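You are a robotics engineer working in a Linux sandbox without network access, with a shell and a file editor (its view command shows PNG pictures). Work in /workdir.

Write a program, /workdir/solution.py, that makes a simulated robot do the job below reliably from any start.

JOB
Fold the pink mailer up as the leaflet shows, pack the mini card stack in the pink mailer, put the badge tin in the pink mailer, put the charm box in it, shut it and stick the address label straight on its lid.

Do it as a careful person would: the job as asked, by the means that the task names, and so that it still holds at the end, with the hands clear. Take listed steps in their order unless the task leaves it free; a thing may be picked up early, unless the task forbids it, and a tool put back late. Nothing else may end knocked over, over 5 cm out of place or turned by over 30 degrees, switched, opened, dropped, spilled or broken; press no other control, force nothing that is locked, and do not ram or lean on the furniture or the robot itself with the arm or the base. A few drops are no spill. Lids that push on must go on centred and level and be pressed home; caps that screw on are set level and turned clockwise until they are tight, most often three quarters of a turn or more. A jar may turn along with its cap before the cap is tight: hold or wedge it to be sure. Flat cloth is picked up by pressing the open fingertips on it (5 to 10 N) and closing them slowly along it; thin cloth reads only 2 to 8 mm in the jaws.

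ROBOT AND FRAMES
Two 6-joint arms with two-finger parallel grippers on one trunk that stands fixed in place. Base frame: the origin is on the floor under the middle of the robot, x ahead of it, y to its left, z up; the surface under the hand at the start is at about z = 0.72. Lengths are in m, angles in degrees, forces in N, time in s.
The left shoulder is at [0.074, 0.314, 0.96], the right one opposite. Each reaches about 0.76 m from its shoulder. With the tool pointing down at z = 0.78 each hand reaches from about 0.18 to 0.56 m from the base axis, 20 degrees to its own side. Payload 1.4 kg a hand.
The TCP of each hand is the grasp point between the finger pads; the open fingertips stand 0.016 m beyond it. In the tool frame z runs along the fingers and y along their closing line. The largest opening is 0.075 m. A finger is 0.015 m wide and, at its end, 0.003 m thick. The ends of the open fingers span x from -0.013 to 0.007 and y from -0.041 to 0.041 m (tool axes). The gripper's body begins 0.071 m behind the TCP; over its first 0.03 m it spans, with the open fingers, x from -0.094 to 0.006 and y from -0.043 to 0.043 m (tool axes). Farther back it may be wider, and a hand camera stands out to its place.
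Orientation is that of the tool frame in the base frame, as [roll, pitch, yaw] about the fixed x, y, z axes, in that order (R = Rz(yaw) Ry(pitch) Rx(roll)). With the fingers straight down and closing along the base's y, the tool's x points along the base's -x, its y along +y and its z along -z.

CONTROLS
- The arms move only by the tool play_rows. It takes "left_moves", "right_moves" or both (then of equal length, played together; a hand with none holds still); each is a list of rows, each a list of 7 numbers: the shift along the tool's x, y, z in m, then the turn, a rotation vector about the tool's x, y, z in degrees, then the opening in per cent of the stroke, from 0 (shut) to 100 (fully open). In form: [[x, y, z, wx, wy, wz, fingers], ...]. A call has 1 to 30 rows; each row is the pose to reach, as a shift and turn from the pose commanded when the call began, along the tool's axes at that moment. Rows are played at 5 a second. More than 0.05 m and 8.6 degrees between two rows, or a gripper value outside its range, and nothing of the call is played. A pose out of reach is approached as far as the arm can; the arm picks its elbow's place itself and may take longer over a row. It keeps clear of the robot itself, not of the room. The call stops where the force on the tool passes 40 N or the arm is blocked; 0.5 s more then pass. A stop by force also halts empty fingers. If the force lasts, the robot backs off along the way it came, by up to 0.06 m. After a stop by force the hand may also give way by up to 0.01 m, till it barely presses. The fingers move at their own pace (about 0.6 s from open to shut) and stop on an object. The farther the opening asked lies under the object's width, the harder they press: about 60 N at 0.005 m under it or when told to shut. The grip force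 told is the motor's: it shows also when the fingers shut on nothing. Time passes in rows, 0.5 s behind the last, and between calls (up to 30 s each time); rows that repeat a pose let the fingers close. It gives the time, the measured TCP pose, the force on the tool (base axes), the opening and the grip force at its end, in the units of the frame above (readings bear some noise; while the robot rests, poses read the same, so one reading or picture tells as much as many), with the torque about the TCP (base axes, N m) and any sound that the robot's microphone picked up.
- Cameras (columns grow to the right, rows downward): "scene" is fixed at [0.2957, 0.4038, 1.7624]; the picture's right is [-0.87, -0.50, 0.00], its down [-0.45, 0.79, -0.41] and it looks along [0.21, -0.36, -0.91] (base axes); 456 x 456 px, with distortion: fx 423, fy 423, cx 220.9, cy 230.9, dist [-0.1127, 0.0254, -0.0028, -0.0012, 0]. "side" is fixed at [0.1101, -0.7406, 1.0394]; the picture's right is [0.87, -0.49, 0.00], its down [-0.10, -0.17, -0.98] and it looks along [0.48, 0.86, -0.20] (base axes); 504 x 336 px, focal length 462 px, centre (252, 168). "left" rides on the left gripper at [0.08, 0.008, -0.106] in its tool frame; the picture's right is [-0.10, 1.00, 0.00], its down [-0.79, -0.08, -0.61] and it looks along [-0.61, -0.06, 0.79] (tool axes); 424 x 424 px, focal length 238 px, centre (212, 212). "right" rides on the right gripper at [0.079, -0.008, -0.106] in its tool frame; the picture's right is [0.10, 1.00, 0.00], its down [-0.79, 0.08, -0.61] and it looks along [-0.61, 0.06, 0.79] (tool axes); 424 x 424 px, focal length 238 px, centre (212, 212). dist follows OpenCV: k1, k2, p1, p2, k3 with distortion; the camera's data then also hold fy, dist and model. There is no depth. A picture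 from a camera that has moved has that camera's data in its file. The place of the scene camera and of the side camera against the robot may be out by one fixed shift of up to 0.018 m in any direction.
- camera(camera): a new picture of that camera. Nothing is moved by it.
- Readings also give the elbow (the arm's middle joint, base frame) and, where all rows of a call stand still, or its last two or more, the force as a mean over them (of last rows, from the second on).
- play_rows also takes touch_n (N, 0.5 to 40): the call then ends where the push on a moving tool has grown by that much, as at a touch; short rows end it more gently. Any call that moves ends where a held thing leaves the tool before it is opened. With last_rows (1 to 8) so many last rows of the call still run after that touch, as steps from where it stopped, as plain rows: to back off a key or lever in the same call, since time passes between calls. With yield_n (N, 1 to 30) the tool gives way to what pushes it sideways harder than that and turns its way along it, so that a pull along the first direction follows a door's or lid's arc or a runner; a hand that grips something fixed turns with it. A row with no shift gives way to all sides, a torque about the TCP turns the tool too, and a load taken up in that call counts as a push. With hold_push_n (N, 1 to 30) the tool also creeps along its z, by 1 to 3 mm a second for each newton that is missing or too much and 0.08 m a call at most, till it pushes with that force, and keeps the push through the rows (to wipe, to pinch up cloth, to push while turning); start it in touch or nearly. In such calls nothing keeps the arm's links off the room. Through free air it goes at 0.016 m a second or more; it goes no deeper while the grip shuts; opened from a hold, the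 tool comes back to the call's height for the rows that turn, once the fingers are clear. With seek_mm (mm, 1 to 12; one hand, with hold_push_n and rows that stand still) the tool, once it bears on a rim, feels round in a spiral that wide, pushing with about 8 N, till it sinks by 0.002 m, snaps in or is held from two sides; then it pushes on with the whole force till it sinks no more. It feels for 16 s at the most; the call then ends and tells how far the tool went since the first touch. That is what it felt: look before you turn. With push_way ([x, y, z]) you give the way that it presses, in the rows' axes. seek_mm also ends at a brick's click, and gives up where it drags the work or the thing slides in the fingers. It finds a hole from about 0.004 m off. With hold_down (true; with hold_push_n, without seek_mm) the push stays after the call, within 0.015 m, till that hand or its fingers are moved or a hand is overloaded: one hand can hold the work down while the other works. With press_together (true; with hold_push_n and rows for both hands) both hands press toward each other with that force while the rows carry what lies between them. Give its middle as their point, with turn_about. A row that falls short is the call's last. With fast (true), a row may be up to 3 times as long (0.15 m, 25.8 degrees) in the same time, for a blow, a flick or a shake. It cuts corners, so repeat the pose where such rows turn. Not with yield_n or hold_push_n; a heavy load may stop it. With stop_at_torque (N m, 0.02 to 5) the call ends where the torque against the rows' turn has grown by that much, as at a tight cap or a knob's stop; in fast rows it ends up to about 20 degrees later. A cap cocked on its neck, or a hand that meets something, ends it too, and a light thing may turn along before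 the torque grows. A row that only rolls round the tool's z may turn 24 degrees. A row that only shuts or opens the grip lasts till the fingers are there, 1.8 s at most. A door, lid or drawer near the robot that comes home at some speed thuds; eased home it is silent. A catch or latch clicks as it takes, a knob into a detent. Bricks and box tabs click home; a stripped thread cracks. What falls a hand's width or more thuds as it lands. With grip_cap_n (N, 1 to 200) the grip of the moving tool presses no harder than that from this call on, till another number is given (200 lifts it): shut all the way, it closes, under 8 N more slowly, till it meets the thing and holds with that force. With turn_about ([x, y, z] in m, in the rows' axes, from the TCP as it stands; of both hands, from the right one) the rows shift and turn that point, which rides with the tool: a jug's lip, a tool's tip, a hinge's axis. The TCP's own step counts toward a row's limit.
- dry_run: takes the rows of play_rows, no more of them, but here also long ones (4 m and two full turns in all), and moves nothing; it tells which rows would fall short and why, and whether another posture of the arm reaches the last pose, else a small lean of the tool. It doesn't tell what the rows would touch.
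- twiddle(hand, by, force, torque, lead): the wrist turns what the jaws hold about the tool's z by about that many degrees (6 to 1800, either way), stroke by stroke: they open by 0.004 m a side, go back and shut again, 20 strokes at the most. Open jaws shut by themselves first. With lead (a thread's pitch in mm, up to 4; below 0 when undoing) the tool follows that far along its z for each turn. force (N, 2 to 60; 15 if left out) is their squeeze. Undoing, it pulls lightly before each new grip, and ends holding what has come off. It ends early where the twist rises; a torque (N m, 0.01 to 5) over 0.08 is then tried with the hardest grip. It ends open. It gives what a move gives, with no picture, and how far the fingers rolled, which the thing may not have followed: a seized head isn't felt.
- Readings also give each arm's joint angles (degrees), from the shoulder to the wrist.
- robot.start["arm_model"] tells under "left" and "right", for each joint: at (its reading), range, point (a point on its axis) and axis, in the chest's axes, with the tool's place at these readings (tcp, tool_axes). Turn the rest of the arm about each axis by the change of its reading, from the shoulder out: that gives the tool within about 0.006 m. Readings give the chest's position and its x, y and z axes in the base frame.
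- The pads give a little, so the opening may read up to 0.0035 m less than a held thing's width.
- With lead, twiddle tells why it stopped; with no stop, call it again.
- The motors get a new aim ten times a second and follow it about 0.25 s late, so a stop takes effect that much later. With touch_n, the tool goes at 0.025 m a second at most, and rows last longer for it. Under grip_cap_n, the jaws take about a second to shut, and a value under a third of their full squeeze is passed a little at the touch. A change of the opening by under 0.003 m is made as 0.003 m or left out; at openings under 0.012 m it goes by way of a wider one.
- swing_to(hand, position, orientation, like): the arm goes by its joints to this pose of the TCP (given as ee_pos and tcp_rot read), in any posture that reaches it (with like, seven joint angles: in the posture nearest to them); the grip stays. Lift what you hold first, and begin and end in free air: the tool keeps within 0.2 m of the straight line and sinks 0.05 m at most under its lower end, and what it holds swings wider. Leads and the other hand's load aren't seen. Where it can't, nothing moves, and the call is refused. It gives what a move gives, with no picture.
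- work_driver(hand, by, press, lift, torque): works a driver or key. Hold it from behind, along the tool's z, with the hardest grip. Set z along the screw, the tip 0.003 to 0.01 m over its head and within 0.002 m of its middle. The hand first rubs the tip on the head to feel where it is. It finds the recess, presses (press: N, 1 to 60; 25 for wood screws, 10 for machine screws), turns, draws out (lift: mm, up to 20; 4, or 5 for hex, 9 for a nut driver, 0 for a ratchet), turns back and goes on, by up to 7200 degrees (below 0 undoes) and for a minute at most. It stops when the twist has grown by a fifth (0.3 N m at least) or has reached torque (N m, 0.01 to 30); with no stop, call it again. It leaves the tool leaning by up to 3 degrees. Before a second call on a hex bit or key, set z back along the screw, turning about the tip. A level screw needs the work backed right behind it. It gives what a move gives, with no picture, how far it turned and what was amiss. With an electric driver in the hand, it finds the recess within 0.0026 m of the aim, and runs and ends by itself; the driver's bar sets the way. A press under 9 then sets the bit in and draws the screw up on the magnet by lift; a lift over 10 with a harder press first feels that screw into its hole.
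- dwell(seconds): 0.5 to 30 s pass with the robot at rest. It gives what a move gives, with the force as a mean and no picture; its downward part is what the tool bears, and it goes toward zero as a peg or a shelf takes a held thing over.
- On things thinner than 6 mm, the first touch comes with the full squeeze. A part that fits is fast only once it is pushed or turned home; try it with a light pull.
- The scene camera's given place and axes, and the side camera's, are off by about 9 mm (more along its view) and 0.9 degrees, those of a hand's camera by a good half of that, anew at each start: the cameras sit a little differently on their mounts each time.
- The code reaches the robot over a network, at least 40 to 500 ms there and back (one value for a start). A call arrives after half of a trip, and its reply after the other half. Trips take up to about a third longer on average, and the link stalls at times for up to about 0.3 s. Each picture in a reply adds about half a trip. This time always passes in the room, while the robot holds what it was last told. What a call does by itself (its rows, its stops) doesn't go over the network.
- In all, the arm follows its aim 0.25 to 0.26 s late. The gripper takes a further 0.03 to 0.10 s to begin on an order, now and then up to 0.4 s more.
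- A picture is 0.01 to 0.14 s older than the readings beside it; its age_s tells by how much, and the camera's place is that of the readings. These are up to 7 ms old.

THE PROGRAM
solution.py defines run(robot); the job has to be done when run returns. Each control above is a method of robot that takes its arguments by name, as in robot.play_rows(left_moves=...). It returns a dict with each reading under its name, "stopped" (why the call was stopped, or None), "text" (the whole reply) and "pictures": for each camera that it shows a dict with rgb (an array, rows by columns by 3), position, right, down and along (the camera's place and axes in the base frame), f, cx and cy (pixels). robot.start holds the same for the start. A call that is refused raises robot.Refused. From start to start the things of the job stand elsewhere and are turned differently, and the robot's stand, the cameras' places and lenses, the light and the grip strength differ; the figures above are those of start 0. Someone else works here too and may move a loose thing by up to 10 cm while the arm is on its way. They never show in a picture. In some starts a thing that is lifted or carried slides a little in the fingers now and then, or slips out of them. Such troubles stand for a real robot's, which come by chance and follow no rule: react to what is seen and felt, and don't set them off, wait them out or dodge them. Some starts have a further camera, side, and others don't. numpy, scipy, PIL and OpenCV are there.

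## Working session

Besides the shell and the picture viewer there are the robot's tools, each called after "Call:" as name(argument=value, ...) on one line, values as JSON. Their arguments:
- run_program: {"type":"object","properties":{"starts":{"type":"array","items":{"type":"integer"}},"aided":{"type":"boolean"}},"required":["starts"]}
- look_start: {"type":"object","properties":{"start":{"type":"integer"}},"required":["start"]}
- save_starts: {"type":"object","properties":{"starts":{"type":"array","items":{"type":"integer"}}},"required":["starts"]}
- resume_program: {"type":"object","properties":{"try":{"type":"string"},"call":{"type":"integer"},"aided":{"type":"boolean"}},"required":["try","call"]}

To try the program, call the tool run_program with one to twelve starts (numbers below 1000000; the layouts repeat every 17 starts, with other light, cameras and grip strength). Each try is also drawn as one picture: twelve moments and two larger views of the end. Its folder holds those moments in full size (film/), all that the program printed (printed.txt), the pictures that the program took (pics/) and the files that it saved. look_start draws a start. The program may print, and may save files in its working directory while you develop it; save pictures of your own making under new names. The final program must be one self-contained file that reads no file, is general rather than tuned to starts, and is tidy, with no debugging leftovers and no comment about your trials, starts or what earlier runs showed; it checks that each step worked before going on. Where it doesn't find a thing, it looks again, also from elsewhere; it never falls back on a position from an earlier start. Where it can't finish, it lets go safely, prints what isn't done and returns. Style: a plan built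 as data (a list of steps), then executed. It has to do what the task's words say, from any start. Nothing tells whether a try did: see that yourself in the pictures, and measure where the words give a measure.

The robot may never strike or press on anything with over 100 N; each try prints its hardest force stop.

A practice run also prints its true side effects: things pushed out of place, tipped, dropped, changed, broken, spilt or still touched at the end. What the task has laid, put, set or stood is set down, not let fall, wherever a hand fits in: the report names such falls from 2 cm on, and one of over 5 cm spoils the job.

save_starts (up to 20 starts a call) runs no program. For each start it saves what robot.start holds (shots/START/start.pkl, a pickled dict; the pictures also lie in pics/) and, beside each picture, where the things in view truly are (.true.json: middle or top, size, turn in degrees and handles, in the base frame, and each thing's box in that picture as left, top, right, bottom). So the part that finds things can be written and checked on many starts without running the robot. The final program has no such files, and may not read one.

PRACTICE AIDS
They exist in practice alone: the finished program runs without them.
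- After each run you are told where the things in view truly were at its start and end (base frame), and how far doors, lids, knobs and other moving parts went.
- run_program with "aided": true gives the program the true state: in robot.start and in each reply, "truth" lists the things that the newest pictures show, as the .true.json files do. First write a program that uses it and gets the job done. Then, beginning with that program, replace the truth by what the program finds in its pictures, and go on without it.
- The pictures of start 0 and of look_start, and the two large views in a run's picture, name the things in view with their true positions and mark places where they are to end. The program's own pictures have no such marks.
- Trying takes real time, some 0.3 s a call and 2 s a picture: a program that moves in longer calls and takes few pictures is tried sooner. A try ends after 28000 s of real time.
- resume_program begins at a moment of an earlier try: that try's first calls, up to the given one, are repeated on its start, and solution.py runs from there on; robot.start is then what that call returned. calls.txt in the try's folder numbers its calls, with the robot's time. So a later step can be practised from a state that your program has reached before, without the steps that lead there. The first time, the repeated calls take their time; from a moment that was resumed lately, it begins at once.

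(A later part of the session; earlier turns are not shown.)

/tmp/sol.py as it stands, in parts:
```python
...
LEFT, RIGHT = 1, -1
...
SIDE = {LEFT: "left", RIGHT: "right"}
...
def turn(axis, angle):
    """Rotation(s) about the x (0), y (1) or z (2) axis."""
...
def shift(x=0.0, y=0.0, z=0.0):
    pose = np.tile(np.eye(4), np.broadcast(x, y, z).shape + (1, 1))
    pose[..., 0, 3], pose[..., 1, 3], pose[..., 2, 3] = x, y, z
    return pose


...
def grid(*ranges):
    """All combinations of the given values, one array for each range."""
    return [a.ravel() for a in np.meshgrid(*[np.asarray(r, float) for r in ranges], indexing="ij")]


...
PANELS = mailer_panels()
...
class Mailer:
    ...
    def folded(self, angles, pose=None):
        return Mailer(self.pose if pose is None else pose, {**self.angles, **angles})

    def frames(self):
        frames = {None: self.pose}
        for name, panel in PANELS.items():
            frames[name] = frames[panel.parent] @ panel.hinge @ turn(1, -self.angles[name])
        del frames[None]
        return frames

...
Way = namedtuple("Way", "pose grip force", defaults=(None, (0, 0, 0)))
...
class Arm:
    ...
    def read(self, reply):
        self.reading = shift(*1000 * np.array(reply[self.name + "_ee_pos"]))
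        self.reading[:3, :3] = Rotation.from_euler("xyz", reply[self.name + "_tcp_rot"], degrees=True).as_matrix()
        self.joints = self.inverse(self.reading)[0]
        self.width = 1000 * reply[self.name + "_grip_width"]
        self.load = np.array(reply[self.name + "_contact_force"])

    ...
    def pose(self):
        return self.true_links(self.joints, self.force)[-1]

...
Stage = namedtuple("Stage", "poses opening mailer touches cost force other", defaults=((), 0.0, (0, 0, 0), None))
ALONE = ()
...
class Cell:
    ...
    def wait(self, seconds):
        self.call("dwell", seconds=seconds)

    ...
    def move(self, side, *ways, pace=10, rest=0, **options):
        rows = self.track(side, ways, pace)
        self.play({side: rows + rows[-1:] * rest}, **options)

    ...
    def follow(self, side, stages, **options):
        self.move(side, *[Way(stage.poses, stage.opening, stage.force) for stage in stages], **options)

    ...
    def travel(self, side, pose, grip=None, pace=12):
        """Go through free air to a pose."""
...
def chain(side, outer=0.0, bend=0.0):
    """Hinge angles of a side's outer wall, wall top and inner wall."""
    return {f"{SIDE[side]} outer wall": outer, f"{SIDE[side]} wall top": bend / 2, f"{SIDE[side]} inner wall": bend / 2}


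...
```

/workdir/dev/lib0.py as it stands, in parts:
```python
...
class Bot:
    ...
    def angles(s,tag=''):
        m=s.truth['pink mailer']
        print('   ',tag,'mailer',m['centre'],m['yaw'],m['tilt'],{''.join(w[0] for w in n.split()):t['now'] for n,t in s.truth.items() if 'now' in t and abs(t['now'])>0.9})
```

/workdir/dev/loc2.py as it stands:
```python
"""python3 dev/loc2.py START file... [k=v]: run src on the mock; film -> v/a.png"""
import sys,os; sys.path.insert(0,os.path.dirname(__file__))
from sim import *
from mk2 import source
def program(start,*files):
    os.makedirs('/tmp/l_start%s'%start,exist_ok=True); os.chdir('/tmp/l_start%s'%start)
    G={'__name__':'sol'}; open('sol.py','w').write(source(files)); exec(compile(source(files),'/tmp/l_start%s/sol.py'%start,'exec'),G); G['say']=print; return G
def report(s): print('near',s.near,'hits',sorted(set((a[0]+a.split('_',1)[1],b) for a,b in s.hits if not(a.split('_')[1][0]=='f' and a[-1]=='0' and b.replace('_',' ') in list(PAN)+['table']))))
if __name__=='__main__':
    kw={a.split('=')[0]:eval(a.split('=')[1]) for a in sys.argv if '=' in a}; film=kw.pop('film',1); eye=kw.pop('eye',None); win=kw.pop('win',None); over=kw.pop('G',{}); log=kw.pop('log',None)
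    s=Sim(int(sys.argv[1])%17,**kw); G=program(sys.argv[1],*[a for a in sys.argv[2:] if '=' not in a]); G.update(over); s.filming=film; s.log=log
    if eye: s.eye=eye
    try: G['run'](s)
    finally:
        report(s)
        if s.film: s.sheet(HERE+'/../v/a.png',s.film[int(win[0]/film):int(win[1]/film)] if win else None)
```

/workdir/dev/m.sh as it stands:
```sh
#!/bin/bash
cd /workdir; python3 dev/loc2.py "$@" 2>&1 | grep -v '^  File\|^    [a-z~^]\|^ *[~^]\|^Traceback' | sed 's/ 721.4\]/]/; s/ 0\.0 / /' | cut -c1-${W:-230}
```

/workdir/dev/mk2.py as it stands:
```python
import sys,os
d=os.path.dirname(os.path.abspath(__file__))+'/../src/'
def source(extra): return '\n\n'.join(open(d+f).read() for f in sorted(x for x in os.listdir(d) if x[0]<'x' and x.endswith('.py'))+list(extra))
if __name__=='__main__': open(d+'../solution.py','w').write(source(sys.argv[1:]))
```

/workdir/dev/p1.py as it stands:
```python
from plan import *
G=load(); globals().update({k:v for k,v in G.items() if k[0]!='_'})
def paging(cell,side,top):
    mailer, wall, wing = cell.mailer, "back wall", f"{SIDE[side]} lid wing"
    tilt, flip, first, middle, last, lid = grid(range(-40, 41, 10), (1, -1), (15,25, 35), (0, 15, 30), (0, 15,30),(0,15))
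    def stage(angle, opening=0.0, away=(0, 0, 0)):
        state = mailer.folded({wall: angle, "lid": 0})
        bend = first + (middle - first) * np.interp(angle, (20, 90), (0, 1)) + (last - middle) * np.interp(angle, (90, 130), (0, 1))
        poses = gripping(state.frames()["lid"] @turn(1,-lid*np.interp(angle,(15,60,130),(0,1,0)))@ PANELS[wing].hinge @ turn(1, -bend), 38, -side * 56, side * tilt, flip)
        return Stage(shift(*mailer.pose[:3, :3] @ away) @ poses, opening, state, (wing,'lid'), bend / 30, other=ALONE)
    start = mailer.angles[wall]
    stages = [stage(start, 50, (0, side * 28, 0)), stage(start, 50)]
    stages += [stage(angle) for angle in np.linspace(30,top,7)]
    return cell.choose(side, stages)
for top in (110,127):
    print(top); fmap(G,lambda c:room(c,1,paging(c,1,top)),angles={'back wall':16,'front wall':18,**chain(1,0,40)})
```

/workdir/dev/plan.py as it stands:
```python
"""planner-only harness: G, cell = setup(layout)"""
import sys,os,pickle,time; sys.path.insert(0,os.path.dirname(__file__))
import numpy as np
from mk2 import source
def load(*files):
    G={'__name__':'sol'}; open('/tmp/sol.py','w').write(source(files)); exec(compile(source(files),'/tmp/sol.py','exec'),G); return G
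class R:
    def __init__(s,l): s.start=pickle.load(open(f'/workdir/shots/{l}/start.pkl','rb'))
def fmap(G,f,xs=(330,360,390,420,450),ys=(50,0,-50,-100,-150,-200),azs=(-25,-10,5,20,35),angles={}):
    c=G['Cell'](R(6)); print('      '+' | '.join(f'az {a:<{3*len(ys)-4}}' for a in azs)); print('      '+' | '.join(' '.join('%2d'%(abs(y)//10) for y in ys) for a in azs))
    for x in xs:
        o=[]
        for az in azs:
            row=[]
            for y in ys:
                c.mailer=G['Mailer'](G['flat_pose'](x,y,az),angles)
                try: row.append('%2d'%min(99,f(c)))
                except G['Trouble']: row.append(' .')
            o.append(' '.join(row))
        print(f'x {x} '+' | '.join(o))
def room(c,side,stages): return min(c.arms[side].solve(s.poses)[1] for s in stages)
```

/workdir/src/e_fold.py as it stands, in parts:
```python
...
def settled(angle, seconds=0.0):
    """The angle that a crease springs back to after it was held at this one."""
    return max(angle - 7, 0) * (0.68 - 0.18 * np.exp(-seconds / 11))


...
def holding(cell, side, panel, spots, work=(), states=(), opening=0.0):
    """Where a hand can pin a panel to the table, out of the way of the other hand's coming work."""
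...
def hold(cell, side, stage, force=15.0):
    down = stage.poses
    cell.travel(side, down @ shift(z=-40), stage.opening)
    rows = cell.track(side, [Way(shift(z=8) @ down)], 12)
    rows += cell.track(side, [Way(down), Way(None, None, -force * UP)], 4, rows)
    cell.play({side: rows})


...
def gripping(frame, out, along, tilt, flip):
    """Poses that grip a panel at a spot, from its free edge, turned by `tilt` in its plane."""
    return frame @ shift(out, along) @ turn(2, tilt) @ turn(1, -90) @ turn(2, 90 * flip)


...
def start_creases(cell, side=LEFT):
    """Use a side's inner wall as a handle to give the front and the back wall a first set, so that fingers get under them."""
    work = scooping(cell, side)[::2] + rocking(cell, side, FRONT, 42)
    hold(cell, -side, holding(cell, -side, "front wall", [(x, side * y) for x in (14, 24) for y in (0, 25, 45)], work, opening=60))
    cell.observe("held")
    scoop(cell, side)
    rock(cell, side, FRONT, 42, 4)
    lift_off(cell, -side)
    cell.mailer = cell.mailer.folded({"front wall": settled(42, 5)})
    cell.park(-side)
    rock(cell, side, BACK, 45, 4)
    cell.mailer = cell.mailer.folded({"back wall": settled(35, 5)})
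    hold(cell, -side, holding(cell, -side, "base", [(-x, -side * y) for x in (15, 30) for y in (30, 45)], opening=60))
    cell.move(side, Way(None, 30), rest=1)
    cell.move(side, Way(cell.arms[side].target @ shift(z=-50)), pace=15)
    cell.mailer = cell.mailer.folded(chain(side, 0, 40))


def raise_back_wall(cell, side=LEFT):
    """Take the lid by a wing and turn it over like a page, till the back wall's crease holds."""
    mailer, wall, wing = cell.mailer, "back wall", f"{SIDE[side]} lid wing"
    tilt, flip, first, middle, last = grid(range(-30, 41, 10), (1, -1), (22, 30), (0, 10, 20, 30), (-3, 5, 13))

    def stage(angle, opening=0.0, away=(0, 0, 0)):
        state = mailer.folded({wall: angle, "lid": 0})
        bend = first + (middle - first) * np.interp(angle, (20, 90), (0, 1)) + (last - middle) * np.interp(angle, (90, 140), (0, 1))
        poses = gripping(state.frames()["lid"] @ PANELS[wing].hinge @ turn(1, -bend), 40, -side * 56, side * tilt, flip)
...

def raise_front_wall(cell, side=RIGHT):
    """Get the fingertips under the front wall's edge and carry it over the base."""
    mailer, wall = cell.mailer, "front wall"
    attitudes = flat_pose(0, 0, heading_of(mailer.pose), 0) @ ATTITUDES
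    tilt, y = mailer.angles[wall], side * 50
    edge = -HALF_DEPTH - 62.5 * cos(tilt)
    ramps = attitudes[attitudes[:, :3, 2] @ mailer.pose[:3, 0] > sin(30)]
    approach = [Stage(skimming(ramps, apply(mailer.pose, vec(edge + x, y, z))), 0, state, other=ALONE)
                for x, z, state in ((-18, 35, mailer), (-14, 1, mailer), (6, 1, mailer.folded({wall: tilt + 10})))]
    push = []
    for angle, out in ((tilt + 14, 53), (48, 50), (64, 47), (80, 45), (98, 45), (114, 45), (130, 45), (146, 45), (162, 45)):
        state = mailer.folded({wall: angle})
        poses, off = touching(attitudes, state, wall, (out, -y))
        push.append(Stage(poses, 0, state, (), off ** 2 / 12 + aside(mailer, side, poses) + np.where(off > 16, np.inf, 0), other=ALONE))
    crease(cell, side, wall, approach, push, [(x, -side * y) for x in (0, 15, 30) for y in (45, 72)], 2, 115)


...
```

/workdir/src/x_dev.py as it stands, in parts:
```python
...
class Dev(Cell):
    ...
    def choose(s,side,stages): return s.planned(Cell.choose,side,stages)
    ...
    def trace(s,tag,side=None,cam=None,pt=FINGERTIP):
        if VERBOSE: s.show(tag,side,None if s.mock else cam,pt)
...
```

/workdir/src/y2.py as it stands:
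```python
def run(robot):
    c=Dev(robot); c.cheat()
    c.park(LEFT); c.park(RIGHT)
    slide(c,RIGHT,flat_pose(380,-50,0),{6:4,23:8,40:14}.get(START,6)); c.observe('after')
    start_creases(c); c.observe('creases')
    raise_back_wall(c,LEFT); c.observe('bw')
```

View /workdir/v/lay.png

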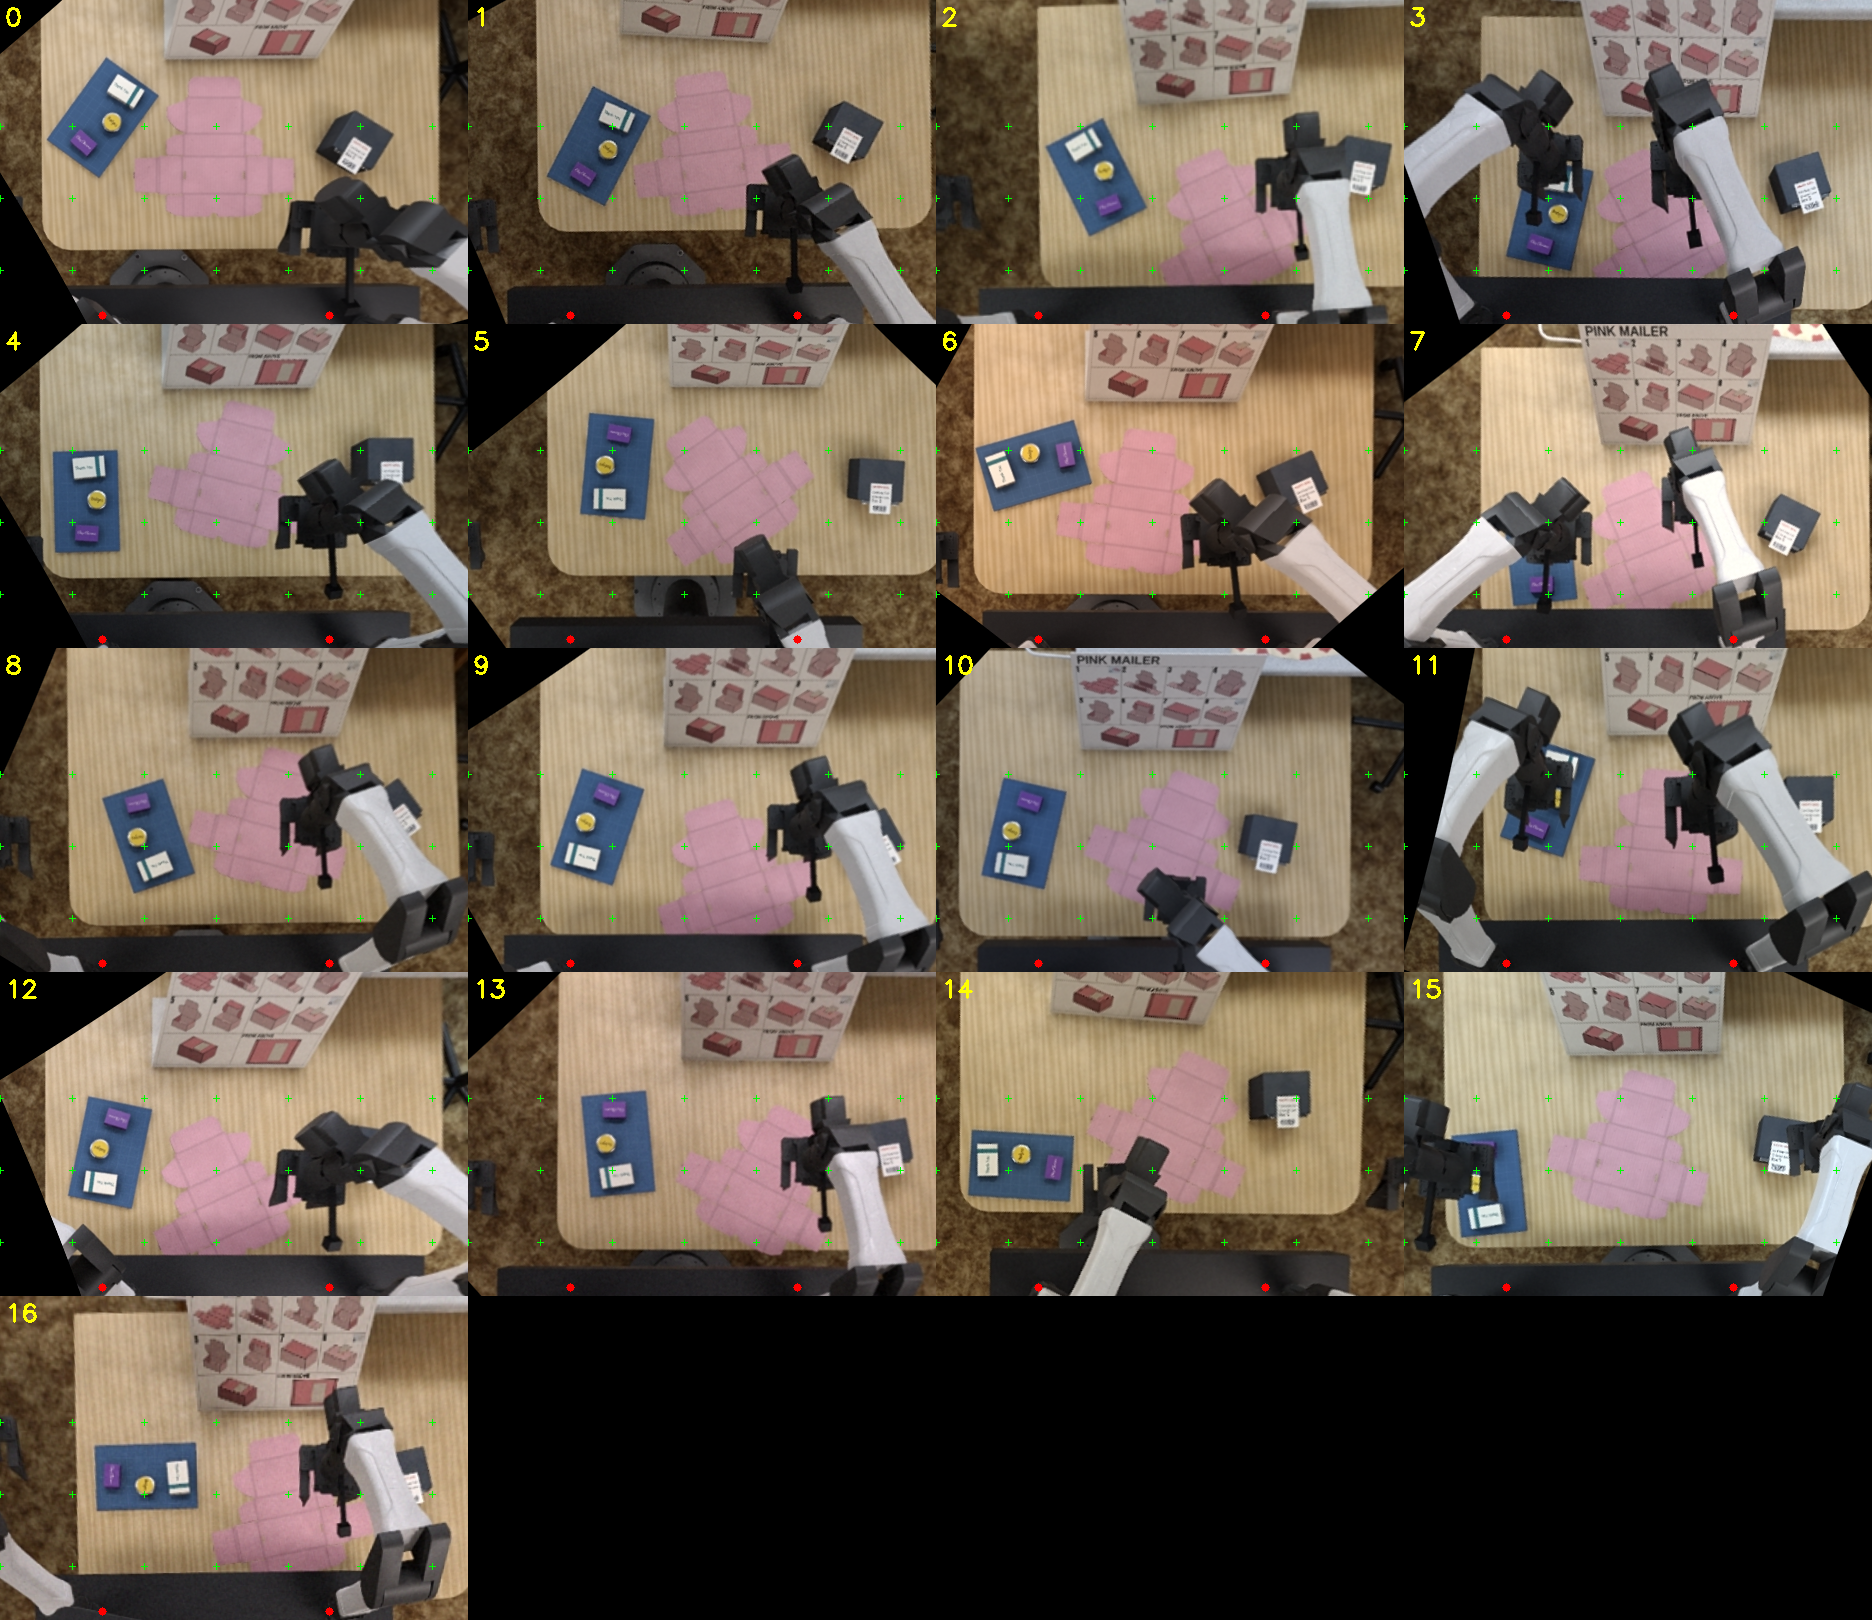

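```bash
cd /workdir/dev && python3 - <<'E'
s=open('p1.py').read()
s=s[:s.index('for top in')]
s=s.replace("grid(range(-40, 41, 10), (1, -1), (15,25, 35), (0, 15, 30), (0, 15,30),(0,15))","grid(range(-60, 61, 10), (1, -1), (0,15,25, 35), (0, 15, 30), (-10,5, 20,35),(0,))")
s=s.replace("np.interp(angle, (20, 90), (0, 1))","np.interp(angle, (start+5, (start+top)/2), (0, 1))").replace("np.interp(angle, (90, 130), (0, 1))","np.interp(angle, ((start+top)/2, top), (0, 1))").replace("np.linspace(30,top,7)","np.linspace(start+14,top,6)")
s+='''
for start,top in ((16,85),(48,140)):
    print(start,top); fmap(G,lambda c:room(c,1,paging(c,1,top)),xs=(300,330,360,390,420),angles={'back wall':start,'front wall':18,**chain(1,0,40)})
'''
open('p1.py','w').write(s)
E
time python3 p1.py
```

```text
16 85
      az -25            | az -10            | az 5              | az 20             | az 35            
       5  0  5 10 15 20 |  5  0  5 10 15 20 |  5  0  5 10 15 20 |  5  0  5 10 15 20 |  5  0  5 10 15 20
x 300  .  .  .  .  .  . | 14  7  6 10  7  5 |  7 10  9  9  8 14 |  9  8  9  8 12 11 | 12  9  7 10 10 14
x 330  .  .  .  .  .  . |  .  2  2  .  .  4 |  7 11  6  9  7 12 |  9  8  7 11 12 10 | 12  8 10 10 10 13
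x 360  .  .  .  .  .  . |  .  .  .  .  .  . | 10  8 10 15  6 11 |  9  8  6 12 11 10 | 11  8 10 10  9 12
x 390  .  .  .  .  .  . |  .  .  .  .  .  . | 11  8  9 15  5  7 |  9  8  6 12 11  9 |  7  8 10 10  9 12
x 420  .  .  .  .  .  . |  .  .  .  .  .  . |  .  .  1  3  1  7 | 12  8  6 11 10 14 |  6 11 10 10  9 11
48 140
      az -25            | az -10            | az 5              | az 20             | az 35            
       5  0  5 10 15 20 |  5  0  5 10 15 20 |  5  0  5 10 15 20 |  5  0  5 10 15 20 |  5  0  5 10 15 20
x 300  .  3  1  3  7  4 |  .  .  7  6  9 14 |  .  .  .  .  .  . |  .  .  .  .  .  . |  .  .  .  .  .  .
x 330  .  .  .  5  .  2 |  7 12  7 10 12 12 |  .  .  .  .  .  . |  .  .  .  .  .  . |  .  .  .  .  .  .
x 360  .  .  .  .  .  . |  6  7  6  7 13 10 |  6  3  5 14  9  8 |  .  .  .  .  .  . |  .  .  .  .  .  .
x 390  .  .  .  .  .  . |  6  6  6  9  8  6 |  8 10 15 18 17  6 |  .  .  .  .  .  . |  .  .  .  .  .  .
x 420  .  .  .  .  .  . |  .  2  6  5  8  7 | 15  9 12 14 17  5 |  5  8 14 14 15 10 |  .  .  .  .  .  .
real	0m27.485s
user	0m26.628s
sys	0m1.048s
```

```bash
cd /workdir && python3 - <<'E'
s=open('/workdir/src/e_fold.py').read()
a=s.index("def raise_back_wall("); b=s.index("def raise_front_wall(")
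s=s[:a]+'''def paging(cell, side, top):
    """Stages that take the lid by a wing and turn it over like a page."""
    mailer, wall, wing = cell.mailer, "back wall", f"{SIDE[side]} lid wing"
    tilt, flip, first, middle, last = grid(range(-40, 41, 10), (1, -1), (15, 25, 35), (0, 15, 30), (0, 15, 30))
    start = mailer.angles[wall]

    def stage(angle, opening=0.0, away=(0, 0, 0)):
        state = mailer.folded({wall: angle, "lid": 0})
        bend = first + (middle - first) * np.interp(angle, (20, 90), (0, 1)) + (last - middle) * np.interp(angle, (90, 130), (0, 1))
        poses = gripping(state.frames()["lid"] @ PANELS[wing].hinge @ turn(1, -bend), 36, -side * 56, side * tilt, flip)
        return Stage(shift(*mailer.pose[:3, :3] @ away) @ poses, opening, state, (wing, "lid"), bend / 30, other=ALONE)

    return cell.choose(side, [stage(start, 50, (0, side * 32, 25)), stage(start, 50, (0, side * 32, 0)), stage(start, 50)]
                       + [stage(angle) for angle in np.linspace(start, top, 10)])


def raise_back_wall(cell, side=LEFT, top=127):
    mailer = cell.mailer
    work = paging(cell, side, top)
    cell.travel(side, work[0].poses, 50)
    cell.follow(side, work[1:3])
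    cell.trace("at", side, SIDE[side])
    cell.move(side, Way(None, 0), rest=2)
    cell.trace("grip", side, "scene")
    for i in (4, 7, 10):
        cell.follow(side, work[i:i + 3], pace=12)
        cell.trace("turn", side, "scene")
    cell.wait(20)
    cell.trace("far", side, SIDE[side])
    cell.follow(side, work[-2:-5:-1], pace=14)
    cell.move(side, Way(None, 40), Way(cell.arms[side].target @ shift(z=-50)), pace=15)
    cell.mailer = mailer.folded({"back wall": settled(top, 22)})


'''+s[b:]
s=s.replace('''    hold(cell, -side, holding(cell, -side, "base", [(-x, -side * y) for x in (15, 30) for y in (30, 45)], opening=60))''','''    page = paging(cell, side, 127)[::3]
    hold(cell, -side, holding(cell, -side, "base", [(x, -side * y) for x in (-15, 5, 20) for y in (35, 50, 65)], page, opening=50))''')
open('/workdir/src/e_fold.py','w').write(s)
E
sed -i 's/flat_pose(380,-50,0)/flat_pose(385,-35,14)/' src/y2.py
sed -i 's/^    slide(c,RIGHT.*/    for k in range(2):\n        slide(c,RIGHT,flat_pose(385,-35,14),{6:4,23:8,40:14}.get(START,6)); c.observe("after")/' src/y2.py
W=260 dev/m.sh 6 x_dev.py y2.py film=6 "eye=(-190,25,.8)"
```

```text
   choose right 0.3s room 19 {} -60/120/20 -38/142/20
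#4 t10 down tip[ -0.4 -30.    5.1] err[-0.4  0.   0.5] F[ 0.7 -1.2  7.3] w69.9 | [379.   35. ] -8.0 
#5 t12 slid tip[ 23.9 -92.    4.9] err[-3.   4.3  0.3] F[-8.2  0.8  6. ] w70.0 | [385.1  -9.8] 0.7 
#6 t14 after | [385.5 -11.3 721.5] 0.8 
   choose right 0.3s room 19 {} -75/105/20 -62/118/20
#8 t18 down tip[ -1.2 -30.3   5.1] err[-1.2 -0.3  0.5] F[ 1.  -2.   8.2] w69.9 | [385.5 -11.3] 0.8 
#9 t19 slid tip[  3.6 -48.    5. ] err[-2.4  4.9  0.4] F[-8.1  1.5  5.4] w70.0 | [386.9 -18.3] 2.3 
#10 t20 after | [387.2 -20.2] 2.4 
   choose left 0.1s room 18 {} 0/-90/5 0/-90/15
   choose left 0.0s room 28 {} -3/-145/25 -8/-35/25
   choose right 0.4s room 58 {'beam': (-3, 1)} 0/-0/10
#12 t25 held | [387.2 -20.2] 2.4 
   choose left 0.1s room 18 {} 0/-90/5 0/-90/15
#15 t31 flick tip[-24.3 190.8  11.2] err[-0.3 -2.5  0.7] F[ 5.5 -3.2 -2.2] w75.0 | [387.2 -20.2] 2.4 
#16 t37 fork tip[ -2.3 183.2  21.1] err[-1.3 -0.2  1.7] F[-0.9  1.4 -1.6] w12.0 | [389.1 -29.8 721.5] 0.9 lfe=1.5
   choose left 0.0s room 28 {} -3/-145/25 -8/-35/25
#19 t42 grip tip[ -6.5 164.1  34.4] err[-0.1 -0.3  0.3] F[-7.4  0.6  2. ] w-0.0 | [389.1 -29.8] 0.9 lfe=0.7
#21 t48 rock tip[-39.7 164.3  56.2] err[ 0.  -0.1  0.3] F[ 5.6 -0.2 -2.3] w0.0 | [389.1 -29.8] 0.8 
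#22 t51 back tip[ -6.3 164.1  34.4] err[ 0.1 -0.2  0.3] F[-7.9  0.3  0.9] w0.0 | [389.1 -29.8] 0.8 
   choose left 0.0s room 7 {} 3/-35/25 8/-149/28
#26 t59 grip tip[  4.5 164.1  33.6] err[-0.1 -0.1  0.2] F[ 6.2 -0.4 -1.9] w0.0 | [389.1 -29.8] 0.8 
#28 t66 rock tip[ 40.8 163.9  57.6] err[-0.1 -0.3  0.3] F[-12.3   2.    0.1] w-0.0 | [389.1 -29.8] 0.8 
#29 t69 back tip[  4.4 164.   33.7] err[-0.1 -0.2  0.3] F[ 4.9  0.8 -1.7] w0.0 | [389.1 -29.8] 0.8 
   NO WAY left
     0 reach 144 free 117 {}
     1 reach 144 free 108 {}
     2 reach 144 free 72 {}
     3 reach 144 free 72 {}
     4 reach 141 free 93 {}
     5 reach 147 free 129 {}
     6 reach 156 free 153 {}
     7 reach 135 free 135 {}
     8 reach 138 free 138 {}
     9 reach 126 free 126 {}
     10 reach 111 free 111 {}
     11 reach 87 free 87 {}
     12 reach 69 free 57 {}
near {'d': 0.03, 'who': ('right_cap7', 'beam'), 'call': 12} hits []
                       + [stage(angle) for angle in np.linspace(start, top, 10)])
sol.Trouble: no clear way for the left hand
```

```bash
cd /workdir && python3 dev/mk2.py x_dev.py y2.py
```

```text
(no output)
```

Call:
run_program(starts=[6,23,40], aided=true)

```text
start 6: the program crashed; ended at 79 s after 29 calls; force stops 0; side effects: none; picture: runs/025_start6/film.png
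truly, at the start (base frame, m): pink mailer middle [0.379, 0.035, 0.721], turned -98.0 degrees; mini card stack middle [0.535, 0.41, 0.734], turned 20.0 degrees; pink mailer inside top [0.383, 0.034, 0.723], turned -98.0 degrees; badge tin middle [0.579, 0.329, 0.734], turned 6.0 degrees; charm box middle [0.576, 0.234, 0.734], turned 11.0 degrees; address label middle [0.458, -0.385, 0.795], turned -66.0 degrees; pink mailer right front ear middle [0.284, -0.061, 0.721], turned to -0.0 degrees (shut 90.0, open 0.0); pink mailer front wall middle [0.297, 0.046, 0.721], turned to 0.0 degrees (shut 90.0, open 0.0); pink mailer right outer wall middle [0.363, -0.084, 0.721], turned to -0.0 degrees (shut 90.0, open 0.0); pink mailer right wall top middle [0.358, -0.118, 0.721], turned to -0.0 degrees (shut 90.0, open 0.0); pink mailer right inner wall middle [0.354, -0.152, 0.721], turned to -0.0 degrees (shut 90.0, open 0.0); pink mailer right back ear middle [0.445, -0.082, 0.721], turned to 0.0 degrees (shut 90.0, open 0.0); pink mailer back wall middle [0.461, 0.024, 0.721], turned to -0.0 degrees (shut 90.0, open 0.0); pink mailer left front ear middle [0.312, 0.152, 0.721], turned to -0.0 degrees (shut 90.0, open 0.0); pink mailer left outer wall middle [0.395, 0.154, 0.721], turned to -0.0 degrees (shut 90.0, open 0.0); pink mailer right lid wing middle [0.528, -0.086, 0.721], turned to 0.0 degrees (shut 90.0, open 0.0)
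truly, at the end (base frame, m): pink mailer middle [0.384, -0.02, 0.722], turned -90.0 degrees; mini card stack middle [0.535, 0.41, 0.734], turned 20.0 degrees; pink mailer inside top [0.388, -0.02, 0.723], turned -90.0 degrees; badge tin middle [0.579, 0.329, 0.734], turned 6.0 degrees; charm box middle [0.576, 0.234, 0.734], turned 11.0 degrees; address label middle [0.458, -0.385, 0.795], turned -66.0 degrees; pink mailer left inner wall middle [0.384, 0.169, 0.722], turned to 0.0 degrees (shut 90.0, open 0.0); pink mailer left wall top middle [0.384, 0.135, 0.722], turned to -0.1 degrees (shut 90.0, open 0.0); pink mailer left outer wall middle [0.384, 0.1, 0.722], turned to 0.0 degrees (shut 90.0, open 0.0); pink mailer left front ear middle [0.303, 0.088, 0.722], turned to 0.2 degrees (shut 90.0, open 0.0); pink mailer left back ear middle [0.466, 0.088, 0.722], turned to 0.1 degrees (shut 90.0, open 0.0); pink mailer left lid wing middle [0.549, 0.08, 0.722], turned to 0.1 degrees (shut 90.0, open 0.0); pink mailer front wall middle [0.302, -0.02, 0.722], turned to 0.0 degrees (shut 90.0, open 0.0); pink mailer back wall middle [0.467, -0.02, 0.722], turned to -0.0 degrees (shut 90.0, open 0.0); gift project board middle [0.551, 0.32, 0.723], turned 16.0 degrees; pink mailer lid middle [0.549, -0.02, 0.722], turned to 0.0 degrees (shut 90.0, open 0.0)
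truly, parts that move: pink mailer right front ear turns from 90 (shut) to 0 (open) degrees: -0 at the start, -0 to 0.2 on the way, 0.2 at the end; pink mailer front wall turns from 90 (shut) to 0 (open) degrees: 0 at the start, 0 to 0 on the way, 0 at the end; pink mailer right outer wall turns from 90 (shut) to 0 (open) degrees: -0 at the start, -0 to 0.1 on the way, 0.1 at the end; pink mailer right wall top turns from 90 (shut) to 0 (open) degrees: -0 at the start, -0 to -0 on the way, -0 at the end; pink mailer right inner wall turns from 90 (shut) to 0 (open) degrees: -0 at the start, -0 to -0 on the way, 0 at the end; pink mailer right back ear turns from 90 (shut) to 0 (open) degrees: 0 at the start, 0 to 0 on the way, 0 at the end; pink mailer back wall turns from 90 (shut) to 0 (open) degrees: -0 at the start, -0 to 0.1 on the way, -0 at the end; pink mailer left front ear turns from 90 (shut) to 0 (open) degrees: -0 at the start, -0 to 0.2 on the way, 0.2 at the end
Traceback (most recent call last):
  File "solution.py", line 899, in run
    start_creases(c); c.observe('creases')
    ~~~~~~~~~~~~~^^^
  File "solution.py", line 749, in start_creases
    page = paging(cell, side, 127)[::3]
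           ~~~~~~^^^^^^^^^^^^^^^^^
  File "solution.py", line 768, in paging
    return cell.choose(side, [stage(start, 50, (0, side * 32, 25)), stage(start, 50, (0, side * 32, 0)), stage(start, 50)]
           ~~~~~~~~~~~^^^^^^^^^^^^^^^^^^^^^^^^^^^^^^^^^^^^^^^^^^^^^^^^^^^^^^^^^^^^^^^^^^^^^^^^^^^^^^^^^^^^^^^^^^^^^^^^^^^^
  File "solution.py", line 861, in choose
    def choose(s,side,stages): return s.planned(Cell.choose,side,stages)
                                      ~~~~~~~~~^^^^^^^^^^^^^^^^^^^^^^^^^
  File "solution.py", line 865, in planned
    try: r=f(s,side,stages)
           ~^^^^^^^^^^^^^^^
  File "solution.py", line 465, in choose
    raise Trouble(f"no clear way for the {SIDE[side]} hand")
<run_path>.Trouble: no clear way for the left hand

start 23: the program crashed; ended at 72 s after 29 calls; force stops 0; side effects: none; picture: runs/025_start23/film.png
truly, at the start (base frame, m): pink mailer middle [0.379, 0.035, 0.721], turned -98.0 degrees; mini card stack middle [0.535, 0.41, 0.734], turned 20.0 degrees; pink mailer inside top [0.383, 0.034, 0.723], turned -98.0 degrees; badge tin middle [0.579, 0.329, 0.734], turned 6.0 degrees; charm box middle [0.576, 0.234, 0.734], turned 11.0 degrees; address label middle [0.458, -0.385, 0.795], turned -66.0 degrees; pink mailer right front ear middle [0.284, -0.061, 0.721], turned to -0.0 degrees (shut 90.0, open 0.0); pink mailer front wall middle [0.297, 0.046, 0.721], turned to 0.0 degrees (shut 90.0, open 0.0); pink mailer right outer wall middle [0.363, -0.084, 0.721], turned to -0.0 degrees (shut 90.0, open 0.0); pink mailer right wall top middle [0.358, -0.118, 0.721], turned to -0.0 degrees (shut 90.0, open 0.0); pink mailer right inner wall middle [0.354, -0.152, 0.721], turned to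 -0.0 degrees (shut 90.0, open 0.0); pink mailer right back ear middle [0.445, -0.082, 0.721], turned to 0.0 degrees (shut 90.0, open 0.0); pink mailer back wall middle [0.461, 0.024, 0.721], turned to -0.0 degrees (shut 90.0, open 0.0); pink mailer left front ear middle [0.312, 0.152, 0.721], turned to -0.0 degrees (shut 90.0, open 0.0); pink mailer left outer wall middle [0.395, 0.154, 0.721], turned to -0.0 degrees (shut 90.0, open 0.0); pink mailer right lid wing middle [0.528, -0.086, 0.721], turned to 0.0 degrees (shut 90.0, open 0.0)
truly, at the end (base frame, m): pink mailer middle [0.383, -0.012, 0.722], turned -89.0 degrees; mini card stack middle [0.535, 0.41, 0.734], turned 20.0 degrees; pink mailer inside top [0.387, -0.012, 0.723], turned -89.0 degrees; badge tin middle [0.579, 0.329, 0.734], turned 6.0 degrees; charm box middle [0.576, 0.234, 0.734], turned 11.0 degrees; address label middle [0.458, -0.385, 0.795], turned -66.0 degrees; pink mailer left inner wall middle [0.378, 0.177, 0.723], turned to 0.8 degrees (shut 90.0, open 0.0); pink mailer left wall top middle [0.379, 0.143, 0.722], turned to 1.0 degrees (shut 90.0, open 0.0); pink mailer left outer wall middle [0.38, 0.108, 0.722], turned to 0.4 degrees (shut 90.0, open 0.0); pink mailer left back ear middle [0.462, 0.097, 0.722], turned to 0.2 degrees (shut 90.0, open 0.0); pink mailer left front ear middle [0.299, 0.094, 0.722], turned to 0.0 degrees (shut 90.0, open 0.0); pink mailer left lid wing middle [0.545, 0.092, 0.722], turned to 0.0 degrees (shut 90.0, open 0.0); pink mailer back wall middle [0.466, -0.01, 0.722], turned to -0.0 degrees (shut 90.0, open 0.0); pink mailer front wall middle [0.3, -0.014, 0.722], turned to 0.0 degrees (shut 90.0, open 0.0); gift project board middle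 [0.551, 0.32, 0.723], turned 16.0 degrees; pink mailer lid middle [0.547, -0.008, 0.722], turned to -0.0 degrees (shut 90.0, open 0.0)
truly, parts that move: pink mailer right front ear turns from 90 (shut) to 0 (open) degrees: -0 at the start, -0 to -0 on the way, 0 at the end; pink mailer front wall turns from 90 (shut) to 0 (open) degrees: 0 at the start, 0 to 0.1 on the way, 0 at the end; pink mailer right outer wall turns from 90 (shut) to 0 (open) degrees: -0 at the start, -0 to 0.1 on the way, 0.1 at the end; pink mailer right wall top turns from 90 (shut) to 0 (open) degrees: -0 at the start, -0 to -0 on the way, 0 at the end; pink mailer right inner wall turns from 90 (shut) to 0 (open) degrees: -0 at the start, -0 to -0 on the way, 0 at the end; pink mailer right back ear turns from 90 (shut) to 0 (open) degrees: 0 at the start, 0 to 0 on the way, 0 at the end; pink mailer back wall turns from 90 (shut) to 0 (open) degrees: -0 at the start, -0 to -0 on the way, -0 at the end; pink mailer left front ear turns from 90 (shut) to 0 (open) degrees: -0 at the start, -0 to -0 on the way, 0 at the end
Traceback (most recent call last):
  File "solution.py", line 899, in run
    start_creases(c); c.observe('creases')
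    ~~~~~~~~~~~~~^^^
  File "solution.py", line 750, in start_creases
    hold(cell, -side, holding(cell, -side, "base", [(x, -side * y) for x in (-15, 5, 20) for y in (35, 50, 65)], page, opening=50))
                      ~~~~~~~^^^^^^^^^^^^^^^^^^^^^^^^^^^^^^^^^^^^^^^^^^^^^^^^^^^^^^^^^^^^^^^^^^^^^^^^^^^^^^^^^^^^^^^^^^^^^^^^^^^^^
  File "solution.py", line 613, in holding
    return cell.choose(side, stages)[0]
           ~~~~~~~~~~~^^^^^^^^^^^^^^
  File "solution.py", line 861, in choose
    def choose(s,side,stages): return s.planned(Cell.choose,side,stages)
                                      ~~~~~~~~~^^^^^^^^^^^^^^^^^^^^^^^^^
  File "solution.py", line 865, in planned
    try: r=f(s,side,stages)
           ~^^^^^^^^^^^^^^^
  File "solution.py", line 465, in choose
    raise Trouble(f"no clear way for the {SIDE[side]} hand")
<run_path>.Trouble: no clear way for the right hand

start 40: the program crashed; ended at 78 s after 29 calls; force stops 0; side effects: none; picture: runs/025_start40/film.png
truly, at the start (base frame, m): pink mailer middle [0.379, 0.035, 0.721], turned -98.0 degrees; mini card stack middle [0.535, 0.41, 0.734], turned 20.0 degrees; pink mailer inside top [0.383, 0.035, 0.723], turned -98.0 degrees; badge tin middle [0.579, 0.329, 0.734], turned 6.0 degrees; charm box middle [0.576, 0.234, 0.734], turned 11.0 degrees; address label middle [0.458, -0.384, 0.795], turned -66.0 degrees; pink mailer right front ear middle [0.284, -0.061, 0.721], turned to -0.0 degrees (shut 90.0, open 0.0); pink mailer front wall middle [0.297, 0.046, 0.721], turned to 0.0 degrees (shut 90.0, open 0.0); pink mailer right outer wall middle [0.363, -0.084, 0.721], turned to -0.0 degrees (shut 90.0, open 0.0); pink mailer right wall top middle [0.358,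 -0.118, 0.721], turned to -0.0 degrees (shut 90.0, open 0.0); pink mailer right inner wall middle [0.354, -0.152, 0.721], turned to -0.0 degrees (shut 90.0, open 0.0); pink mailer right back ear middle [0.445, -0.082, 0.721], turned to 0.0 degrees (shut 90.0, open 0.0); pink mailer back wall middle [0.461, 0.024, 0.721], turned to -0.0 degrees (shut 90.0, open 0.0); pink mailer left front ear middle [0.312, 0.153, 0.721], turned to -0.0 degrees (shut 90.0, open 0.0); pink mailer left outer wall middle [0.395, 0.154, 0.721], turned to -0.0 degrees (shut 90.0, open 0.0); pink mailer right lid wing middle [0.528, -0.086, 0.721], turned to 0.0 degrees (shut 90.0, open 0.0)
truly, at the end (base frame, m): pink mailer middle [0.382, -0.012, 0.722], turned -88.0 degrees; mini card stack middle [0.535, 0.41, 0.734], turned 20.0 degrees; pink mailer inside top [0.386, -0.012, 0.723], turned -88.0 degrees; badge tin middle [0.579, 0.329, 0.734], turned 6.0 degrees; charm box middle [0.576, 0.234, 0.734], turned 11.0 degrees; address label middle [0.458, -0.384, 0.795], turned -66.0 degrees; pink mailer left inner wall middle [0.377, 0.177, 0.723], turned to 0.6 degrees (shut 90.0, open 0.0); pink mailer left wall top middle [0.378, 0.143, 0.722], turned to 0.8 degrees (shut 90.0, open 0.0); pink mailer left outer wall middle [0.379, 0.108, 0.722], turned to 0.6 degrees (shut 90.0, open 0.0); pink mailer left front ear middle [0.297, 0.094, 0.722], turned to 0.0 degrees (shut 90.0, open 0.0); pink mailer left back ear middle [0.46, 0.098, 0.722], turned to 0.0 degrees (shut 90.0, open 0.0); pink mailer left lid wing middle [0.543, 0.093, 0.722], turned to 0.2 degrees (shut 90.0, open 0.0); pink mailer front wall middle [0.299, -0.014, 0.722], turned to 0.0 degrees (shut 90.0, open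 0.0); pink mailer back wall middle [0.465, -0.009, 0.722], turned to -0.0 degrees (shut 90.0, open 0.0); gift project board middle [0.55, 0.321, 0.723], turned 16.0 degrees; pink mailer lid middle [0.546, -0.007, 0.722], turned to 0.0 degrees (shut 90.0, open 0.0)
truly, parts that move: pink mailer right front ear turns from 90 (shut) to 0 (open) degrees: -0 at the start, -0 to -0 on the way, 0 at the end; pink mailer front wall turns from 90 (shut) to 0 (open) degrees: 0 at the start, 0 to 0.1 on the way, 0 at the end; pink mailer right outer wall turns from 90 (shut) to 0 (open) degrees: -0 at the start, -0 to 0.1 on the way, 0 at the end; pink mailer right wall top turns from 90 (shut) to 0 (open) degrees: -0 at the start, -0 to -0 on the way, 0 at the end; pink mailer right inner wall turns from 90 (shut) to 0 (open) degrees: -0 at the start, -0 to -0 on the way, 0 at the end; pink mailer right back ear turns from 90 (shut) to 0 (open) degrees: 0 at the start, 0 to 0.2 on the way, 0.2 at the end; pink mailer back wall turns from 90 (shut) to 0 (open) degrees: -0 at the start, -0 to -0 on the way, -0 at the end; pink mailer left front ear turns from 90 (shut) to 0 (open) degrees: -0 at the start, -0 to -0 on the way, 0 at the end
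Traceback (most recent call last):
  File "solution.py", line 899, in run
    start_creases(c); c.observe('creases')
    ~~~~~~~~~~~~~^^^
  File "solution.py", line 749, in start_creases
    page = paging(cell, side, 127)[::3]
           ~~~~~~^^^^^^^^^^^^^^^^^
  File "solution.py", line 768, in paging
    return cell.choose(side, [stage(start, 50, (0, side * 32, 25)), stage(start, 50, (0, side * 32, 0)), stage(start, 50)]
           ~~~~~~~~~~~^^^^^^^^^^^^^^^^^^^^^^^^^^^^^^^^^^^^^^^^^^^^^^^^^^^^^^^^^^^^^^^^^^^^^^^^^^^^^^^^^^^^^^^^^^^^^^^^^^^^
  File "solution.py", line 861, in choose
    def choose(s,side,stages): return s.planned(Cell.choose,side,stages)
                                      ~~~~~~~~~^^^^^^^^^^^^^^^^^^^^^^^^^
  File "solution.py", line 865, in planned
    try: r=f(s,side,stages)
           ~^^^^^^^^^^^^^^^
  File "solution.py", line 465, in choose
    raise Trouble(f"no clear way for the {SIDE[side]} hand")
<run_path>.Trouble: no clear way for the left hand
```

```bash
cd /workdir; cat > dev/o.sh <<'E'
#!/bin/bash
# o.sh RUN [grep]
cd /workdir; for d in runs/$1_*; do echo "== $d"; grep -v 'choose\|thread' $d/out.txt | grep -E "${2:-.}" | sed 's/ 72[12]\.[0-9]\]/]/; s/ 0\.0 / /' | cut -c1-${W:-190}; done
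E
chmod +x dev/o.sh; dev/o.sh 025 '^#([0-9]|1[0-9]) '
```

```text
== runs/025_start23
#4 t10 down tip[ -0.5 -29.3   3.2] err[-0.5  0.7 -1.4] F[ 0.9 -0.8  8.5] w69.9 | [379.  35. 721.] -8.0 0 
#5 t12 slid tip[ 16.4 -92.4   1.9] err[-10.6   3.9  -2.7] F[-3.1 -0.   5.3] w69.9 | [378.  -3. 721.] 0 
#6 t14 after | [379.  -5. 721.] 1.0 0 
#8 t18 down tip[ -4.3 -32.4   2.8] err[-4.3 -2.4 -1.8] F[-3.3 -4.  10.6] w69.9 | [379.  -5. 721.] 1.0 0 
#9 t20 slid tip[  1.5 -52.2   2. ] err[-10.7   7.1  -2.6] F[-3.9  2.3  4.8] w69.9 | [382. -11. 721.] 1.0 0 
#10 t22 after | [383. -12. 722.] 1.0 0 
#12 t28 held | [383. -12. 721.] 1.0 0 
#15 t34 flick tip[-23.3 190.   10.2] err[ 0.7 -3.3 -0.3] F[ 3.  -1.1 -1.3] w75.0 | [383. -12. 721.] 1.0 0 
#16 t39 fork tip[  0.3 183.2  22.4] err[ 1.3 -0.2  3.1] F[-1.2 -0.7  0.1] w12.0 | [383. -12. 722.] 1.0 0 low=0.5 liw=0.8 lwt=1.0
#19 t44 grip tip[  0.3 164.6  32.6] err[-1.5  0.5 -0.3] F[ 1.9 -0.6 -1.2] w0.0 | [383. -12. 722.] 1.0 0 low=0.5 liw=0.8 lwt=1.0
== runs/025_start40
#4 t11 down tip[ -2.4 -32.6   1.7] err[-2.4 -2.6 -2.9] F[ 1.5 -4.6 16.3] w69.7 | [379.  35. 721.] -8.0 0 
#5 t13 slid tip[  9.9 -85.8   0.8] err[-17.1  10.5  -3.8] F[-4.1  2.3  9. ] w69.9 | [376.   2. 721.] 0 
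#6 t15 after | [378.  -3. 721.] 0 
#8 t20 down tip[ -3.  -31.8   1.4] err[-3.  -1.8 -3.2] F[ 0.1 -3.3 14.8] w69.7 | [378.  -3. 721.] 0 
#9 t22 slid tip[  0.5 -48.3   1.3] err[-13.8  12.8  -3.3] F[-2.6  3.6  8. ] w69.9 | [379.  -6. 721.] 1.0 0 
#10 t24 after | [382. -12. 722.] 2.0 0 
#12 t30 held | [382. -12. 721.] 2.0 0 
#15 t38 flick tip[-24.5 191.5  10.9] err[-0.5 -1.8  0.4] F[ 1.3 -0.7 -2. ] w74.9 | [382. -12. 721.] 2.0 0 
#16 t43 fork tip[ -1.1 183.5  20.3] err[-0.1  0.   1. ] F[-0.5  0.4 -0.7] w12.2 | [382. -12. 722.] 2.0 0 low=0.6 liw=0.6 lwt=0.8
#19 t48 grip tip[ -7.1 164.8  33.2] err[-0.7  0.4 -0.8] F[-3.9  0.9  0.7] w0.0 | [382. -12. 722.] 2.0 0 low=0.6 liw=0.6 lwt=0.8
== runs/025_start6
#4 t10 down tip[ -1.  -31.2   4.3] err[-1.  -1.2 -0.3] F[ 0.3 -1.8  5.3] w69.9 | [379.  35. 721.] -8.0 0 
#5 t13 slid tip[ 20.7 -94.5   2.7] err[-6.2  1.8 -1.9] F[-1.5  1.1  3. ] w69.9 | [380.   0. 721.] 0 
#6 t15 after | [380.  -1. 722.] 0 
#8 t19 down tip[ -1.6 -30.1   4.1] err[-1.6 -0.1 -0.5] F[-0.3 -0.9  5.7] w70.0 | [380.  -1. 721.] 0 
#9 t21 slid tip[  6.7 -60.2   2.6] err[-5.5  2.9 -2. ] F[-2.3  1.   2.6] w70.0 | [383. -13. 721.] 2.0 0 
#10 t23 after | [383. -13. 722.] 2.0 0 
#12 t30 held | [383. -13. 721.] 2.0 0 
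#15 t37 flick tip[-26.  191.7   9.3] err[-2.  -1.5 -1.2] F[ 1.6 -0.9 -0.5] w75.0 | [383. -13. 721.] 2.0 0 
#16 t42 fork tip[ -2.9 182.7  21.5] err[-1.9 -0.7  2.2] F[-0.6  0.6 -0.8] w11.6 | [384. -20. 722.] 0 
#19 t48 grip tip[ -6.7 164.5  34.2] err[-0.3  0.2  0.1] F[-3.1  0.   0.6] w0.0 | [384. -20. 722.] 0 
```

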